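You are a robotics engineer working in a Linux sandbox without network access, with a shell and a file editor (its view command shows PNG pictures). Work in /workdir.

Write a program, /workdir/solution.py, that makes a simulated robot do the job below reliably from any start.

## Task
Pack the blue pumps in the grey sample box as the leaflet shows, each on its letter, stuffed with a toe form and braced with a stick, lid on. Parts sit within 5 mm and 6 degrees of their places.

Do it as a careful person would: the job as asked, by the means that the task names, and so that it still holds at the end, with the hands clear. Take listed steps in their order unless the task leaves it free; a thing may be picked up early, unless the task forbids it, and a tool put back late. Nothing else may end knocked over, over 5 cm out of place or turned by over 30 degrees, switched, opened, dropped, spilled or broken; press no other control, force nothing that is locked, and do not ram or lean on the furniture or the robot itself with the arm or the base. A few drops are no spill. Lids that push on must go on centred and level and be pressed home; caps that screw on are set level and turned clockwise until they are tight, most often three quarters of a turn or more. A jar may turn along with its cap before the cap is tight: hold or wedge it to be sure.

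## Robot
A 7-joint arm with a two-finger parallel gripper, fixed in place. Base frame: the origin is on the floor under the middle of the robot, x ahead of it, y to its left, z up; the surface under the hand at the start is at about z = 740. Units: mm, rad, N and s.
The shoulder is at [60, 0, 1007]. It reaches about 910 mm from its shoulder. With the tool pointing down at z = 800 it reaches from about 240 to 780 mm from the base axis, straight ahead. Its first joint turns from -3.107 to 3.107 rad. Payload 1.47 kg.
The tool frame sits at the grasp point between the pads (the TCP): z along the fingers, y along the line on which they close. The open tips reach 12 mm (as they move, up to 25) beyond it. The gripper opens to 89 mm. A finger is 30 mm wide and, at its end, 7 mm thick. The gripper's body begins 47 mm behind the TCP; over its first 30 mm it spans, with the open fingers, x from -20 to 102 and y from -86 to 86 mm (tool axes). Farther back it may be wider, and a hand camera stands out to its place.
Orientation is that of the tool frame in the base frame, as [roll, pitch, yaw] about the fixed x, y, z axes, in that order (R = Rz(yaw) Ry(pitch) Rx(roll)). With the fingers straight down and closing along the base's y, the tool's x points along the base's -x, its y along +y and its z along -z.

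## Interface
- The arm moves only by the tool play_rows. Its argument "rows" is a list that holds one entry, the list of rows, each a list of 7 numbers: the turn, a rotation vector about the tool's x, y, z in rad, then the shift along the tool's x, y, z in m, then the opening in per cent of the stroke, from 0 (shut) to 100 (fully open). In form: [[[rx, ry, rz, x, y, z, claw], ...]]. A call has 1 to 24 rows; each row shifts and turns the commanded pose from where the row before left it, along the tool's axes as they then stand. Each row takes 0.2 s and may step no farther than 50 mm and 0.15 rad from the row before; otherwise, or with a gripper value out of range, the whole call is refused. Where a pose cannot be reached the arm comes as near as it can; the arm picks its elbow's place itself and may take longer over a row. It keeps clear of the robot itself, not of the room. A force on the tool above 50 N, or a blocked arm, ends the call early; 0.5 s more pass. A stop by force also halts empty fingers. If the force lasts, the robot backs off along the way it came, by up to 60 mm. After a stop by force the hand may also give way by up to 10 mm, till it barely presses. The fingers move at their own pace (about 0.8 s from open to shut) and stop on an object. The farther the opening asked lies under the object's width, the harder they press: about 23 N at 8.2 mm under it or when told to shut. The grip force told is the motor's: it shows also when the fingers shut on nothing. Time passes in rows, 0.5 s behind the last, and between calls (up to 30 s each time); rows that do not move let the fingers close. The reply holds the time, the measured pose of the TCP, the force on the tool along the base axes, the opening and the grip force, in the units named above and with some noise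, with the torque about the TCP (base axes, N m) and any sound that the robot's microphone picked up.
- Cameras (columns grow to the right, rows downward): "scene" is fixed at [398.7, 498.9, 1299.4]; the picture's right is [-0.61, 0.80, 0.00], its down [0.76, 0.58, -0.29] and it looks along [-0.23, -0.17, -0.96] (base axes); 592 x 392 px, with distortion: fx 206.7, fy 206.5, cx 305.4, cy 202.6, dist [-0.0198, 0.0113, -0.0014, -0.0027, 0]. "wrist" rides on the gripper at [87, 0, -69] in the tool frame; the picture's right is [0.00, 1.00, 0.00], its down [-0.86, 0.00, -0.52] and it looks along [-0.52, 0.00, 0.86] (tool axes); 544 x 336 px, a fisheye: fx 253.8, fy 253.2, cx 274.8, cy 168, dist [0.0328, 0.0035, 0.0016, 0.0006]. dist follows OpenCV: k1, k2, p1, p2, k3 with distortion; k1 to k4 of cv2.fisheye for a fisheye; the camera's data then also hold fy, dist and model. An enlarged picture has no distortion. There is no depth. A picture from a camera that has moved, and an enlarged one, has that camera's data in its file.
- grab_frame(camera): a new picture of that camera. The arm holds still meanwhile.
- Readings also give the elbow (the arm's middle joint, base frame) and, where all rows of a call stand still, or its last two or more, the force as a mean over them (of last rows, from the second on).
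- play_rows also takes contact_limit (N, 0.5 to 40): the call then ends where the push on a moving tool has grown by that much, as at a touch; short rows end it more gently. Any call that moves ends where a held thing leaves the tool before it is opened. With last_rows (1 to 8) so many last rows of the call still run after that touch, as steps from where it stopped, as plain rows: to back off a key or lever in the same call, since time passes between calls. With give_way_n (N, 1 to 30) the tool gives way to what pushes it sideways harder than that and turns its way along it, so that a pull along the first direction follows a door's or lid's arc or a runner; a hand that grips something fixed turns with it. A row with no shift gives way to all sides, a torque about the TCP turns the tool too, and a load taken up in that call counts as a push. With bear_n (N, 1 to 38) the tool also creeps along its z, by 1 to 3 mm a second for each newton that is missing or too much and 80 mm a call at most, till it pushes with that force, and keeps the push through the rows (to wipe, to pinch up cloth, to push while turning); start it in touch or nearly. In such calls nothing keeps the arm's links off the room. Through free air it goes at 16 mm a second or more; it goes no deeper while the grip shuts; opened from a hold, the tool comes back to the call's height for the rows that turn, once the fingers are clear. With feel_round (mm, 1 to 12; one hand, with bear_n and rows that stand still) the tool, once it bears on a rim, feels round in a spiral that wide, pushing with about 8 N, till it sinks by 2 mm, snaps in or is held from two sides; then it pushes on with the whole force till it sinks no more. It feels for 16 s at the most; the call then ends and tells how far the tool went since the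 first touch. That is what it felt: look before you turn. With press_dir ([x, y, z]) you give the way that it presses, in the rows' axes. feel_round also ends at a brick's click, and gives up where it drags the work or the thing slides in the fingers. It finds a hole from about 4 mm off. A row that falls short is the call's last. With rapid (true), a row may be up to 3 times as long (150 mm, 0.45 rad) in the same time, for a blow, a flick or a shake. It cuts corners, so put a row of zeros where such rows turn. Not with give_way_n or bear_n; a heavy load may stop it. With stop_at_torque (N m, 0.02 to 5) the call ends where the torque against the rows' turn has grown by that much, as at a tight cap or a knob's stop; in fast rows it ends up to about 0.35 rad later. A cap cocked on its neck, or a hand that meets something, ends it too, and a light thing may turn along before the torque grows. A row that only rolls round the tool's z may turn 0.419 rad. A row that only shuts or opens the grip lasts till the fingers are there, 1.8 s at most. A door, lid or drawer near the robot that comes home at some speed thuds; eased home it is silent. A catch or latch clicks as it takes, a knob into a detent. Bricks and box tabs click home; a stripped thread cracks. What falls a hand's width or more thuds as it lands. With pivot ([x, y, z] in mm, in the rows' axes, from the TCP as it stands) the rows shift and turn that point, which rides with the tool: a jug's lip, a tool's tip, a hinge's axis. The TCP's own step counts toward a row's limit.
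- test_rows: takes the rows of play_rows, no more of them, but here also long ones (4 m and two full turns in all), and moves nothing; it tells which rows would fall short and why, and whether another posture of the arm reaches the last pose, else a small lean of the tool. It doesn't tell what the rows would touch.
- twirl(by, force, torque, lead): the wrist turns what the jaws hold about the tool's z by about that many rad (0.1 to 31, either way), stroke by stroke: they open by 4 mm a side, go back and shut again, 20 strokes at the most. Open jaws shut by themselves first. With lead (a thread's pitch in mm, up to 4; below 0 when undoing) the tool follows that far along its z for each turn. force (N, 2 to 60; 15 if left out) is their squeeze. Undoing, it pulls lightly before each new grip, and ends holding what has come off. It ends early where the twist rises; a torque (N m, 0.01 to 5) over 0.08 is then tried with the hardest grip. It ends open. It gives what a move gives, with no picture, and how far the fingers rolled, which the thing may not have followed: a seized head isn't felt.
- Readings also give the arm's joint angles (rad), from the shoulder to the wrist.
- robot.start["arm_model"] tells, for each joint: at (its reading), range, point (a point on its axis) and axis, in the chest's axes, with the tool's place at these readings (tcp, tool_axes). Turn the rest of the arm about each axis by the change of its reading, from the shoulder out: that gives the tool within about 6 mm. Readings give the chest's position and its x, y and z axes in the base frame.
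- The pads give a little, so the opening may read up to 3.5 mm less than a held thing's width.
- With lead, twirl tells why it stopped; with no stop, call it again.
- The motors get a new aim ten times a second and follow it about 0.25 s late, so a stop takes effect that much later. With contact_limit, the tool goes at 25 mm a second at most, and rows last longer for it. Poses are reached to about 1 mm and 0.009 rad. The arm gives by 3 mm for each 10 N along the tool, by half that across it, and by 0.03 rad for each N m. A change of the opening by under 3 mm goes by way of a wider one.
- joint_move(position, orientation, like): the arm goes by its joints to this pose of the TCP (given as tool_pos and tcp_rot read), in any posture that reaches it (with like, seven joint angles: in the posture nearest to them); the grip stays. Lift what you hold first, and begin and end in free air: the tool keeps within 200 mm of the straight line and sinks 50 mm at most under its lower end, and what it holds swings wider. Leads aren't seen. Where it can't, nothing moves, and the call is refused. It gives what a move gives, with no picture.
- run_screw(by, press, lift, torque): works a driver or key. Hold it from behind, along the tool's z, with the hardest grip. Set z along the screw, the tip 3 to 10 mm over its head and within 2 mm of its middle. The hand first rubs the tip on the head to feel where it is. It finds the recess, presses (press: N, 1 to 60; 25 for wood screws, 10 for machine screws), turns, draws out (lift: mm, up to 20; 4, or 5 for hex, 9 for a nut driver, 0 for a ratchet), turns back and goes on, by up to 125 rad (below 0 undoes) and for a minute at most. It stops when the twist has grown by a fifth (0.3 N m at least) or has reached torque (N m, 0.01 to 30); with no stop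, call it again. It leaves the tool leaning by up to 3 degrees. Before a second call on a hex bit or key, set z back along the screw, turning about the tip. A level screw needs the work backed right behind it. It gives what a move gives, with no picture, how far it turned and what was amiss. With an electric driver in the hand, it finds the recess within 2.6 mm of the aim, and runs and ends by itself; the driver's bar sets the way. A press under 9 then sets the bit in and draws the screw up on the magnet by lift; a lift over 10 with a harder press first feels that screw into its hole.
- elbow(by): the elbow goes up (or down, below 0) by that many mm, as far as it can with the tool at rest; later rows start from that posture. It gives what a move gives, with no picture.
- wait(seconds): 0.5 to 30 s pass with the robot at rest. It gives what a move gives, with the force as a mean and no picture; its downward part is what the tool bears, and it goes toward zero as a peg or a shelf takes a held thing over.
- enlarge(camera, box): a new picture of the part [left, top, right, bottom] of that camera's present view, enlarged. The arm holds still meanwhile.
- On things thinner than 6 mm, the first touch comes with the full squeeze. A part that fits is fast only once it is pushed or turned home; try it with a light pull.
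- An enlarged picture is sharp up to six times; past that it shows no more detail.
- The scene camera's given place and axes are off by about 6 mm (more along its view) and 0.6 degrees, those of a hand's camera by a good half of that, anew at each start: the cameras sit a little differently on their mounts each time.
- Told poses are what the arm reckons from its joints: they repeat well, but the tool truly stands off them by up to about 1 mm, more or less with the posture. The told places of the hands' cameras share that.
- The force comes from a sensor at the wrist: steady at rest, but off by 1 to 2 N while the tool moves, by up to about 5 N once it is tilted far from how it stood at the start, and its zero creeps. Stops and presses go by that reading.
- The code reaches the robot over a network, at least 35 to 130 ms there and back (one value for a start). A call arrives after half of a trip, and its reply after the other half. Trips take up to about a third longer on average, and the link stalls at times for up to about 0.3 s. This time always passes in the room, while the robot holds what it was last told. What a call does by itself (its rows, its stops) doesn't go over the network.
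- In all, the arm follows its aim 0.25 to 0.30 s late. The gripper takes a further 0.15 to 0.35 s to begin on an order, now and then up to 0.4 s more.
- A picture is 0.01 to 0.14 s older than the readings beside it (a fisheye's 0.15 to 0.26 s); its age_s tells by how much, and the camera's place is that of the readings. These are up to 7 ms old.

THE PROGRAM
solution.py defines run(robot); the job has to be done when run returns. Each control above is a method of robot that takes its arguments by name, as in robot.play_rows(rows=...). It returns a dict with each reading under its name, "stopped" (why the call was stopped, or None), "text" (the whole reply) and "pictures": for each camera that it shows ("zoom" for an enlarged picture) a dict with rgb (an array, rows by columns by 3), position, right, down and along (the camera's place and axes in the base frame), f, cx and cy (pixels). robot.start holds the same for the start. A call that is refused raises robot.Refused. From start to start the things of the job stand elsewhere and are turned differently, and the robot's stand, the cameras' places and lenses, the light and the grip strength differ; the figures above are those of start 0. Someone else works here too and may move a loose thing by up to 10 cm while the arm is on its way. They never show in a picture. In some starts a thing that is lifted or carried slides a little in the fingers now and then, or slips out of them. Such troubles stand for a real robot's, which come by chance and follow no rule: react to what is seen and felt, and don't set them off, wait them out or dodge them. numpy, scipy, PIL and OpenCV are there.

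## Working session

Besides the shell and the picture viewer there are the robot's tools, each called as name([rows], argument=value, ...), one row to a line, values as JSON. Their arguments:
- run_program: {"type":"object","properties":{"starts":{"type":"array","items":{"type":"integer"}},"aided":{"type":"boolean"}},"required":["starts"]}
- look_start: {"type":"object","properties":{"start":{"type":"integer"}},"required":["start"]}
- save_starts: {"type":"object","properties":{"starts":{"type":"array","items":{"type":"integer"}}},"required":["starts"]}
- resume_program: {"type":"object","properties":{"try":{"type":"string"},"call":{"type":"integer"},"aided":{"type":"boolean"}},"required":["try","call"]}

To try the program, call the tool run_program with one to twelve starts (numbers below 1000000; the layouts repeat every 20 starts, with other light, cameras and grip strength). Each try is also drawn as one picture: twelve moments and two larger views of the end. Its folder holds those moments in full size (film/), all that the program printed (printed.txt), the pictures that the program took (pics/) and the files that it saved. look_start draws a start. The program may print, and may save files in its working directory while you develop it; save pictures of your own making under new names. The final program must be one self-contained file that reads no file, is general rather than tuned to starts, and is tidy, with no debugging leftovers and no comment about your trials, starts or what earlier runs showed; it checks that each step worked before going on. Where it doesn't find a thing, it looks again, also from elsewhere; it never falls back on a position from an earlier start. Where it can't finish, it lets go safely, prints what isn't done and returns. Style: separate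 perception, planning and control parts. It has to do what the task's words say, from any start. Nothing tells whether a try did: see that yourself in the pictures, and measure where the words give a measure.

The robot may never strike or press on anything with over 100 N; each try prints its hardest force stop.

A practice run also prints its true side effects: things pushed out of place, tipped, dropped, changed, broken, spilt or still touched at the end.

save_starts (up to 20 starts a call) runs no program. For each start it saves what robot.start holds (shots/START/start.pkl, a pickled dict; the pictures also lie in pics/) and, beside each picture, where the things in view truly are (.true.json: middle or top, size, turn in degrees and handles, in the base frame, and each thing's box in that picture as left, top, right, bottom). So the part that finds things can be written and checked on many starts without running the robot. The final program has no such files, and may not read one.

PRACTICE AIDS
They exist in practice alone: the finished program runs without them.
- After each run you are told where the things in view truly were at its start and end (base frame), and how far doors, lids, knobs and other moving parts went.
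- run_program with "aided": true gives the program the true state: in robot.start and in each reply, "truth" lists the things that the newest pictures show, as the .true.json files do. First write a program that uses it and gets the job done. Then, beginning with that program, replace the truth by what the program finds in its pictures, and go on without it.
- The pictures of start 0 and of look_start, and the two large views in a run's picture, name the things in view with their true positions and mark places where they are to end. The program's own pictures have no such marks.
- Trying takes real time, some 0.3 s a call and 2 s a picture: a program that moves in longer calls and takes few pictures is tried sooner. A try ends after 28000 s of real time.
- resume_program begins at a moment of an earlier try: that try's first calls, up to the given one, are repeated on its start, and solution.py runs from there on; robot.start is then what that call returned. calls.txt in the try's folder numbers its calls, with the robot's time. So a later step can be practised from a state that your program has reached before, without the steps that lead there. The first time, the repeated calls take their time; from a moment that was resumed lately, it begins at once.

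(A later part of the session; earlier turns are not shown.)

View /workdir/dev/v/a.png

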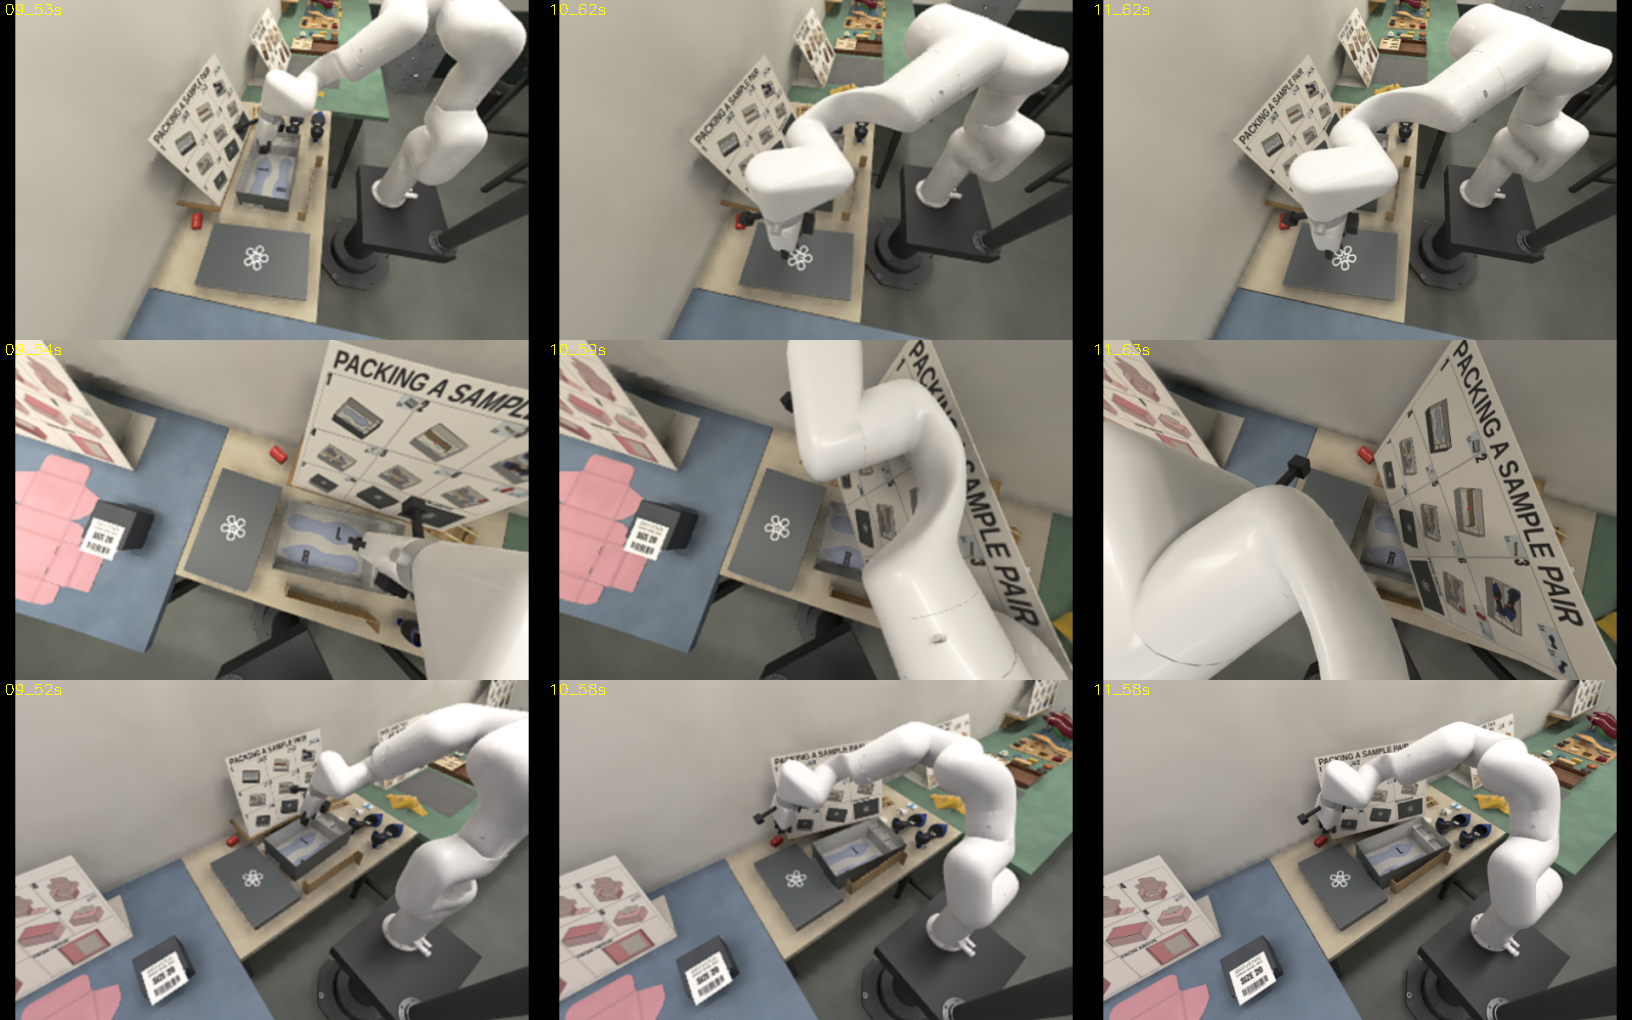

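```bash
cd /workdir; ls; ls dev dev/src; wc -l dev/src/*.py
```

```text
dev
pics
runs
shots
solution.py
start0
dev:
aid.py
b.sh
ba.py
cal_005.pkl
cam.py
e1.py
e2.py
e3.py
e4.py
f_box.py
f_form.py
f_leaf.py
f_shoe.py
f_st.py
lib0.py
m.py
mont.py
off.py
pts_005.npy
shoe.npy
src
t1.py
t2.py
truth.txt
v
x1.py
x2.py
x3.py
x4.py
x5.py
xb.py

dev/src:
10_geometry.py
20_mesh.py
25_parts.py
30_vision.py
50_planning.py
60_control.py
   88 dev/src/10_geometry.py
   86 dev/src/20_mesh.py
  262 dev/src/25_parts.py
  422 dev/src/30_vision.py
  110 dev/src/50_planning.py
   63 dev/src/60_control.py
 1031 total
```

```bash
cd /workdir; cat dev/src/00*.py dev/src/10*.py dev/src/20*.py dev/src/25*.py
```

```text
"""Packs a pair of pumps into the sample box in the leaflet's order.

Divider, pumps, toe forms, sticks, carton and sachet, lid.  Every part is found by fitting a
coloured model of it to the edges in wrist-camera pictures: before it is gripped, while it
is held, and after it was put down.  Units are mm, rad and N; poses are 4 x 4 matrices.
"""
import itertools

import cv2
import numpy as np
from scipy.spatial.transform import Rotation

# ======================================================================================
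# Geometry
# ======================================================================================

rad = np.radians
UP = np.array([0.0, 0.0, 1.0])


def shift(x=0.0, y=0.0, z=0.0):
    pose = np.eye(4)
    pose[:3, 3] = x, y, z
    return pose


def turn(x=0.0, y=0.0, z=0.0):
    """The pose that turns by this rotation vector."""
    pose = np.eye(4)
    pose[:3, :3] = cv2.Rodrigues(np.array([x, y, z], float))[0]
    return pose


def motion(step):
    """The pose for a shift and a rotation vector, given as six numbers."""
    return shift(*step[:3]) @ turn(*step[3:])


def inverse(pose):
    return np.linalg.inv(pose)


def carry(pose, points):
    return np.asarray(points, float) @ pose[:3, :3].T + pose[:3, 3]


def unit(vectors):
    vectors = np.asarray(vectors, float)
    return vectors / (np.linalg.norm(vectors, axis=-1, keepdims=True) + 1e-12)


def wrap(angle):
    return (angle + np.pi) % (2 * np.pi) - np.pi


def heading(pose):
    return np.arctan2(pose[1, 0], pose[0, 0])


def tilt(pose):
    return np.arccos(np.clip(pose[2, 2], -1, 1))


def rotation_vector(pose):
    return Rotation.from_matrix(pose[:3, :3]).as_rotvec()


def gap(a, b):
    """Distance and angle between two poses."""
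    between = inverse(a) @ b
    return np.linalg.norm(between[:3, 3]), np.linalg.norm(rotation_vector(between))


def blend(a, b, share):
    """The pose this share of the way from a to b."""
    pose = a @ turn(*rotation_vector(inverse(a) @ b) * share)
    pose[:3, 3] = a[:3, 3] + (b[:3, 3] - a[:3, 3]) * share
    return pose


def raised(pose, by):
    return shift(z=by) @ pose


def at_height(pose, z):
    return raised(pose, z - pose[2, 3])


# ======================================================================================
# Models of the parts and of the hand
# ======================================================================================

COLOURS = {
    "table": (200, 185, 150), "charcoal": (85, 88, 86), "rim": (110, 113, 110),
    "lining": (165, 162, 150), "floor": (205, 200, 182), "print": (165, 170, 190),
    "kraft": (150, 110, 62), "cut": (205, 160, 100), "blue": (35, 52, 112),
    "black": (48, 46, 44), "white": (238, 235, 226), "pulp": (222, 216, 204),
    "cane": (210, 198, 135), "wood": (165, 122, 72), "red": (175, 35, 32),
    "band": (70, 140, 200), "hand": (42, 40, 36), "ground": (85, 88, 78),
    "steel": (110, 135, 160), "green": (105, 140, 100), "paper": (225, 220, 200),
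}
COLOUR_INDEX = {name: index for index, name in enumerate(COLOURS)}
PALETTE = np.array(list(COLOURS.values()), np.float32)


def sheet(grid, colours, closed=False):
    """Triangles between the rows of a grid of points; one colour, or one for each strip."""
    grid = np.asarray(grid, float)
    if closed:
        grid = np.concatenate([grid, grid[:, :1]], axis=1)
    if isinstance(colours, str):
        colours = [colours] * (len(grid) - 1)
    pieces = []
    for low, high, colour in zip(grid, grid[1:], colours):
        pieces.append((np.stack([low[:-1], low[1:], high[1:]], axis=1), colour))
        pieces.append((np.stack([low[:-1], high[1:], high[:-1]], axis=1), colour))
    return pieces


def fan(ring, colour):
    """Triangles that fill a convex ring of points."""
    ring = np.asarray(ring, float)
    return [(np.stack([np.broadcast_to(ring[0], ring[2:].shape), ring[1:-1], ring[2:]], 1), colour)]


def rectangle(x0, x1, y0, y1, z):
    return np.array([(x0, y0, z), (x1, y0, z), (x1, y1, z), (x0, y1, z)], float)


def centred(length, width, z, x=0.0, y=0.0):
    return rectangle(x - length / 2, x + length / 2, y - width / 2, y + width / 2, z)


def tube(rings, colour, end_colour=None):
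    """A closed solid through a series of convex rings."""
    return (sheet(rings, colour, closed=True) + fan(rings[0], colour)
            + fan(rings[-1], end_colour or colour))


def block(x0, x1, y0, y1, z0, z1, colour, top=None):
    return tube([rectangle(x0, x1, y0, y1, z0), rectangle(x0, x1, y0, y1, z1)], colour, top)


def moved(pieces, pose):
    return [(carry(pose, triangles), colour) for triangles, colour in pieces]


class Shape:
    """A coloured triangle mesh with the edges at which a picture of it may show a step."""

    def __init__(self, pieces):
        triangles = np.concatenate([piece for piece, _ in pieces])
        colours = np.concatenate([[COLOUR_INDEX[c]] * len(piece) for piece, c in pieces])
        normals = np.cross(triangles[:, 1] - triangles[:, 0], triangles[:, 2] - triangles[:, 0])
        self.kept = np.linalg.norm(normals, axis=1) > 1e-6
        self.triangles, self.colours = triangles[self.kept], colours[self.kept]
        self.corners = self.triangles.reshape(-1, 3)
        _, label = np.unique(self.corners.round(3) + 0.0, axis=0, return_inverse=True)
        label = label.ravel()
        sides = {}
        for face, k in itertools.product(range(len(self.triangles)), range(3)):
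            a, b, c = (3 * face + (k + i) % 3 for i in range(3))
            sides.setdefault(frozenset((label[a], label[b])), []).append((a, b, c, face))
        # For each edge: its ends, then the far corner of the face on either side.
        self.edges = np.array([(*uses[0][:3], uses[-1][2]) for uses in sides.values()])
        faces = np.array([(uses[0][3], uses[-1][3]) for uses in sides.values()])
        normals = unit(normals[self.kept])
        creased = np.abs(np.sum(normals[faces[:, 0]] * normals[faces[:, 1]], axis=1)) < 0.6
        self.marked = creased | (self.colours[faces[:, 0]] != self.colours[faces[:, 1]])
        self.low, self.high = self.corners.min(axis=0), self.corners.max(axis=0)
        self.middle = (self.low + self.high) / 2
        self.radius = np.linalg.norm(self.corners - self.middle, axis=1).max()


TABLE = 740.0
SHOULDER = np.array([60.0, 0.0, 1007.0])
MIRROR = np.diag([1.0, -1.0, 1.0, 1.0])
HALF_TURN = turn(z=np.pi)

# The box's frame: origin under its middle, x toward the pockets, y toward the left pump.
BOX_LENGTH, BOX_WIDTH, BOX_HEIGHT, CARD = 316.0, 184.0, 94.0, 2.0
BAY_MIDDLE, BAY_END, SHOE_LANE = -23.0, 110.0, 45.5
POCKET_X, POCKET_Y, POCKET_TOP, POCKET_FLOOR = 133.0, 42.0, 61.0, 51.0
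LID_LENGTH, LID_WIDTH, LID_HEIGHT = 325.0, 193.0, 32.0


def box_pieces():
    length, width = BOX_LENGTH - 2 * CARD, BOX_WIDTH - 2 * CARD
    pieces = sheet([centred(BOX_LENGTH, BOX_WIDTH, 0), centred(BOX_LENGTH, BOX_WIDTH, BOX_HEIGHT),
                    centred(length, width, BOX_HEIGHT), centred(length, width, CARD)],
                   ["charcoal", "rim", "lining"], closed=True)
    pieces += fan(centred(length, width, CARD), "floor")
    pieces += sheet([[(BAY_END, y, z) for y in (-width / 2, 0, width / 2)]
                     for z in (CARD, POCKET_TOP)], "lining")
    stations = np.array([0, 4, 12, 24, 36, 55, 75, 95, 115, 130, 145, 160, 175, 190, 210, 241.0])
    left = [2.5, 13.2, 21.1, 24.7, 26.1, 23, 20.6, 18.9, 17.1, 23.4, 27.5, 30.4, 29.4, 26.1, 16.9, 1]
    right = [3, 13.3, 21.5, 25.1, 26.4, 23.5, 20.8, 21.2, 23.5, 31.7, 37.4, 40.7, 39.5, 35.2, 23.2, 1.6]
    sole = sheet([np.c_[stations - 120.5, edge, np.full(len(stations), CARD + 0.1)]
                  for edge in (left, np.negative(right))], "print")
    pieces += moved(sole, shift(BAY_MIDDLE, SHOE_LANE))
    pieces += moved(sole, shift(BAY_MIDDLE, -SHOE_LANE) @ HALF_TURN @ MIRROR)
    for side in (1, -1):
        mouth, floor = (centred(36, 58, z, POCKET_X, side * POCKET_Y) for z in (POCKET_TOP, POCKET_FLOOR))
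        top = rectangle(BAY_END, length / 2, *sorted((0, side * width / 2)), POCKET_TOP)
        pieces += sheet([top, mouth, floor], ["floor", "lining"], closed=True) + fan(floor, "floor")
    return pieces


def box_solids():
    x, y = BOX_LENGTH / 2, BOX_WIDTH / 2
    return [(-x, x, y - CARD, y, 0, BOX_HEIGHT), (-x, x, -y, CARD - y, 0, BOX_HEIGHT),
            (x - CARD, x, -y, y, 0, BOX_HEIGHT), (-x, CARD - x, -y, y, 0, BOX_HEIGHT),
            (BAY_END, x, -y, y, 0, POCKET_TOP), (-x, x, -y, y, 0, CARD)]


DIVIDER_SOLIDS = [(-129.5, 129.5, -1.3, 1.3, 0, 70), (126.9, 129.5, -27.7, -1.3, 0, 70),
                  (-129.5, -126.9, 1.3, 27.7, 0, 70)]

# The left pump, toe toward +x.  Sole: x, left edge, right edge, height.
SOLE = np.array([
    (-116, 7.5, 7.3, 42), (-111, 18.2, 17.9, 41.7), (-100, 23.3, 24, 42.1), (-85, 27, 25.1, 41.8),
    (-70, 24.7, 24.9, 40.6), (-55, 22.4, 21.7, 37.8), (-42, 20.8, 21.3, 33.5), (-26, 19.4, 21.6, 27.2),
    (-10, 17.6, 22.6, 20.3), (4, 19.4, 29, 15.7), (20, 27.5, 36.1, 10.8), (36, 30.8, 41.1, 7.1),
    (55, 28.2, 40.5, 5.5), (74, 25.1, 33.8, 5.1)])
# Heel cup from the back to the front: its foot, its bulge and its rim.
CUP = np.array([
    [(-121.2, 0, 39.1), (-124.8, 0, 59.9), (-117.6, 0, 82)],
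    [(-116, 16, 39.6), (-118.8, 17.5, 61), (-113.8, 16, 81.6)],
    [(-102.8, 25.4, 39.8), (-104.8, 27.2, 57), (-104.1, 25, 78.9)],
    [(-84.9, 28.6, 42), (-85.4, 30.2, 55.1), (-85.9, 29.7, 70)],
    [(-64.3, 25.7, 36.4), (-64.7, 27.4, 47.2), (-65.1, 26.8, 56.6)],
    [(-45.5, 23.4, 32.2), (-46.4, 23.6, 37.2), (-46.3, 23.5, 36.7)]])
# Arches of the vamp: x at the sole and on top, left and right edge, lowest and highest z, fullness.
VAMP = [(7.1, 49.9, 23.3, 32.6, 13, 37.8, 0.84), (32.1, 56.8, 30.5, 39.8, 2.6, 36.3, 0.69),
        (46.7, 65.5, 31.3, 41.4, 1.1, 32.9, 0.85), (69.9, 75.9, 27, 35.7, 0.8, 29, 0.86),
        (87.3, 90.5, 18.8, 25.4, 0.6, 23.2, 0.89), (106.9, 110.3, 8.4, 11.4, 0.8, 15.5, 0.85),
        (121.5, 121.9, 0.9, 1.4, 3.5, 10.6, 0.79)]
PUMP_SOLIDS = [(-124, -75, -29, 29, 0, 81), (-75, -45, -27, 27, 25, 58), (-45, 10, -24, 21, 8, 30),
               (10, 80, -40, 30, 0, 36), (80, 122, -18, 14, 0, 23)]


def arch(count, fullness):
    """Sideways and upward shares of the points of a rounded arch, and their angles."""
    angle = np.linspace(0, np.pi, count)
    return (np.sign(np.cos(angle)) * np.abs(np.cos(angle)) ** fullness,
            np.sin(angle).clip(0) ** fullness, angle)


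def ring(count):
    angle = np.linspace(0, 2 * np.pi, count, endpoint=False)
    return np.cos(angle), np.sin(angle)


def pump_pieces():
    x, left, right, height = SOLE.T
    left, right = np.c_[x, left, height], np.c_[x, -right, height]
    pieces = sheet([left - 4.5 * UP, left, right, right - 4.5 * UP, left - 4.5 * UP], "black")
    foot, bulge, rim = np.concatenate([CUP[:0:-1] * (1, -1, 1), CUP]).transpose(1, 0, 2)
    wall = 2.5 * unit(np.c_[np.maximum(rim[:, 0], -92) - rim[:, 0], -rim[:, 1], np.zeros(len(rim))])
    pieces += sheet([foot, bulge, rim - 2 * UP, rim, rim + wall, bulge + wall, foot + wall + 4 * UP],
                    ["black"] * 2 + ["blue"] * 4)
    arches = []
    for x_low, x_high, left, right, low, high, fullness in VAMP:
        across, up, angle = arch(13, fullness)
        flare = 0 if arches else 7.7 * np.sin(2 * angle)
        arches.append(np.c_[x_low + (x_high - x_low) * up,
                            (left - right + (left + right) * across) / 2 + flare, low + (high - low) * up])
    lining = [a + 2 * unit(((0, a[:, 1].mean(), a[:, 2].min()) - a) * (0, 1, 0.8)) for a in arches[:4]]
    pieces += sheet([*lining[::-1], *arches], ["black"] * 3 + ["blue"] * 7) + fan(lining[3], "black")
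    cos, sin = ring(16)
    pieces += fan(np.c_[10.9 + 12.1 * cos, -4.1 + 12.1 * sin, 14.2 - 3.6 * cos], "white")
    cos, sin = ring(8)
    return pieces + tube([np.c_[x + r * cos, r * sin, np.full(8, z)] for x, r, z in
                          ((-93, 11.4, 0), (-93, 13.4, 18), (-95.7, 19.1, 37))], "blue")


def form_pieces():
    """The toe form, nose toward +x, with the fork at its back."""
    across, up, _ = arch(11, 0.9)
    sections = zip(np.linspace(-11.2, 31.5, 5), (24.3, 24.2, 21.5, 17, 10.1), (25, 23.7, 19.7, 14.9, 9.2))
    pieces = tube([np.c_[np.full(11, x), w * across, h * up] for x, w, h in sections], "pulp")
    pieces += block(-30, -11.2, -5, 5, 12.5, 16, "lining")
    for side in (1, -1):
        pieces += block(-30, -10, *sorted((side * 5, side * 9)), 12.5, 30.5, "lining", "white")
    return pieces


def stick_pieces():
    cos, sin = ring(12)
    return tube([np.c_[np.full(12, x), 3.5 * cos, 3.5 * sin] for x in (-75, 75)], "cane")


def sachet_pieces():
    def outline(inset, z):
        x, y = 25 - inset, 15 - inset
        half = np.array([(x, y - 3, z), (x - 3, y, z), (3 - x, y, z), (-x, y - 3, z)])
        return np.concatenate([half, half * (-1, -1, 1)])

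    pieces = tube([outline(2, 0), outline(0, 3), outline(0, 13), outline(2, 16)], "white")
    return pieces + fan(rectangle(-7, 7, -13, 13, 16.1), "band")


REST_SOLIDS = [(-85.5, 85.5, -38, 38, 0, 3.6), (45, 55, -38, 38, 3.6, 15), (-55, -45, -38, 38, 3.6, 15)]

# The work place's frame: origin on the table's front edge, in its middle, x toward the wall.
TABLE_DEPTH, TABLE_SIDE = 498.5, 466.0
SHELF = (349.2, TABLE_DEPTH, -225, 225, 69, 80)
LEAFLET = shift(351.5, 0, 80) @ turn(y=np.arctan2(145, 287))


def station_pieces():
    def slab(y0, y1, colour):
        return fan(rectangle(0, TABLE_DEPTH, y0, y1, 0), colour)

    return (slab(-TABLE_SIDE, TABLE_SIDE, "table") + slab(TABLE_SIDE, 900, "steel")
            + slab(-900, -TABLE_SIDE, "green") + block(*SHELF, "wood")
            + fan(rectangle(-400, 0, -900, 900, -1), "ground")
            + moved(fan([(0, -210, 0), (0, 210, 0), (0, 210, 321), (0, -210, 321)], "paper"), LEAFLET))


def blocks(solids, colour, top=None):
    return [piece for solid in solids for piece in block(*solid, colour, top)]


class Solids:
    """Blocks, each as the pose of its middle and its half sizes."""

    def __init__(self, frames, halves):
        self.frames, self.halves = frames, halves

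    @classmethod
    def within(cls, bounds):
        """From bounds that are given as x0, x1, y0, y1, z0, z1."""
        bounds = np.reshape(bounds, (-1, 3, 2)).astype(float)
        return cls(np.array([shift(*middle) for middle in bounds.mean(axis=2)]),
                   (bounds[..., 1] - bounds[..., 0]) / 2)

    def at(self, pose):
        return Solids(pose @ self.frames, self.halves)

    def __add__(self, other):
        return Solids(np.concatenate([self.frames, other.frames]), np.concatenate([self.halves, other.halves]))

    def lowest(self):
        return np.min(self.frames[:, 2, 3] - np.sum(np.abs(self.frames[:, 2, :3]) * self.halves, axis=1))

    def clearance(self, body, poses):
        """The least gap, by separating axes, to another set of blocks that is taken through poses."""
        moving = (np.asarray(poses)[:, None] @ body.frames).reshape(-1, 4, 4)
        sizes = np.tile(body.halves, (len(poses), 1))
        offsets = np.einsum("fij,mfi->mfj", self.frames[:, :3, :3], moving[:, None, :3, 3] - self.frames[:, :3, 3])
        rough = np.max(np.abs(offsets) - self.halves, axis=2) - np.linalg.norm(sizes, axis=1)[:, None]
        m, f = np.nonzero(rough < 40)
        t, a, b = offsets[m, f], self.halves[f], sizes[m]
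        r = self.frames[f, :3, :3].transpose(0, 2, 1) @ moving[m, :3, :3]
        s = np.abs(r)
        one, two = [1, 2, 0], [2, 0, 1]
        crossed = (np.abs(t[:, two, None] * r[:, one] - t[:, one, None] * r[:, two])
                   - a[:, one, None] * s[:, two] - a[:, two, None] * s[:, one]
                   - b[:, None, one] * s[:, :, two] - b[:, None, two] * s[:, :, one])
        crossed = np.where(s < 0.995, crossed / np.sqrt(1 - np.minimum(s, 0.995) ** 2), -np.inf)
        gaps = np.c_[np.abs(t) - a - np.einsum("nij,nj->ni", s, b),
                     np.abs(np.einsum("ni,nij->nj", t, r)) - b - np.einsum("ni,nij->nj", a, s),
                     crossed.reshape(-1, 9)]
        return gaps.max(axis=1).min(initial=40.0)


class Part:
    """A thing of the job: what it looks like, the room that it takes, and where it is."""

    def __init__(self, name, pieces, bounds=None, twofold=False):
        self.name, self.shape, self.twofold = name, Shape(pieces), twofold
        self.solids = Solids.within(np.c_[self.shape.low, self.shape.high] if bounds is None else bounds)
        self.pose = None

    def equals(self, pose):
        """The poses in which the part looks as it does in this one."""
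        return [pose, pose @ HALF_TURN] if self.twofold else [pose]


class Kit:
    """All the things of the job."""

    def __init__(self):
        self.station = Part("table", station_pieces(), [
            (0, TABLE_DEPTH, -TABLE_SIDE, TABLE_SIDE, -40, 0), (TABLE_DEPTH, 600, -900, 900, 0, 900), SHELF,
            (-160, TABLE_DEPTH, TABLE_SIDE + 10, 900, -40, 5), (-160, TABLE_DEPTH, -900, -TABLE_SIDE - 10, -40, 5)])
        self.station.solids += Solids.within([0, 200, -210, 210, 0, 321]).at(LEAFLET)
        self.box = Part("box", box_pieces(), box_solids())
        self.divider = Part("divider", blocks(DIVIDER_SOLIDS, "kraft", "cut"), DIVIDER_SOLIDS, True)
        mirrored = [(x0, x1, -y1, -y0, z0, z1) for x0, x1, y0, y1, z0, z1 in PUMP_SOLIDS]
        self.pumps = [Part("left pump", pump_pieces(), PUMP_SOLIDS),
                      Part("right pump", moved(pump_pieces(), MIRROR), mirrored)]
        self.forms = [Part("toe form", form_pieces(), [(-11, 31, -24, 24, 0, 24), (-30, -10, -9, 9, 12, 30)])
                      for _ in range(2)]
        self.rest = Part("stick rest", blocks(REST_SOLIDS, "wood"), REST_SOLIDS, True)
        self.sticks = [Part("stick", stick_pieces(), twofold=True) for _ in range(2)]
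        self.carton = Part("carton", block(-26, 26, -15, 15, 0, 24, "red"), twofold=True)
        self.sachet = Part("sachet", sachet_pieces(), twofold=True)
        self.lid = Part("lid", block(-LID_LENGTH / 2, LID_LENGTH / 2, -LID_WIDTH / 2, LID_WIDTH / 2,
                                     0, LID_HEIGHT, "charcoal"), twofold=True)
        self.parts = [self.station, self.box, self.lid, self.divider, *self.pumps, self.rest,
                      *self.sticks, *self.forms, self.carton, self.sachet]

    def known(self, *but):
        return [part for part in self.parts if part.pose is not None and part not in but]


FULL_OPENING = 88.9


def finger_reach(opening):
    """How far the finger tips reach past the tool's origin."""
    return np.sqrt(55.0 ** 2 - (opening / 2 - 9) ** 2) - 30.0


def hand_bounds(opening):
    """Blocks that hold the fingers, the gripper and last its camera, in the tool's frame."""
    tip, inner = finger_reach(opening), opening / 2
    finger = [(-15.5, 15.5, inner, inner + 7, tip - 39, tip)]
    for half, thickness, low, high in ((7.5, 14, 11, 41), (12, 19, 41, 46), (14, 26, 46, 52),
                                       (16, 33, 52, 59), (19, 44, 59, 64), (19, 52, 64, tip + 77)):
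        finger.append((-half, half, inner, min(inner + thickness, 86), tip - high, tip - low))
    mirrored = [(x0, x1, -y1, -y0, z0, z1) for x0, x1, y0, y1, z0, z1 in finger]
    return finger + mirrored + [(-20, 40, -52, 52, -77, -47), (-40, 40, -60, 60, -150, -77),
                                (-48, 48, -48, 48, -300, -150), (40, 104, -22, 22, -110, -52)]


def fingertip_pieces():
    """The ends of the fully open fingers, which serve to find how the camera sits."""
    x, z = np.array([(-15.5, -26.8), (-15.5, 10.5), (-13.7, 12.2), (13.7, 12.2), (15.5, 10.5), (15.5, -26.8)]).T
    finger = tube([np.c_[x, np.full(6, y), z] for y in (44.9, 51.6)], "hand")
    finger += block(-7.4, 7.4, 51.6, 58.6, -34, 1.3, "hand")
    return finger + moved(finger, MIRROR)

cat: 'dev/src/00*.py': No such file or directory
```

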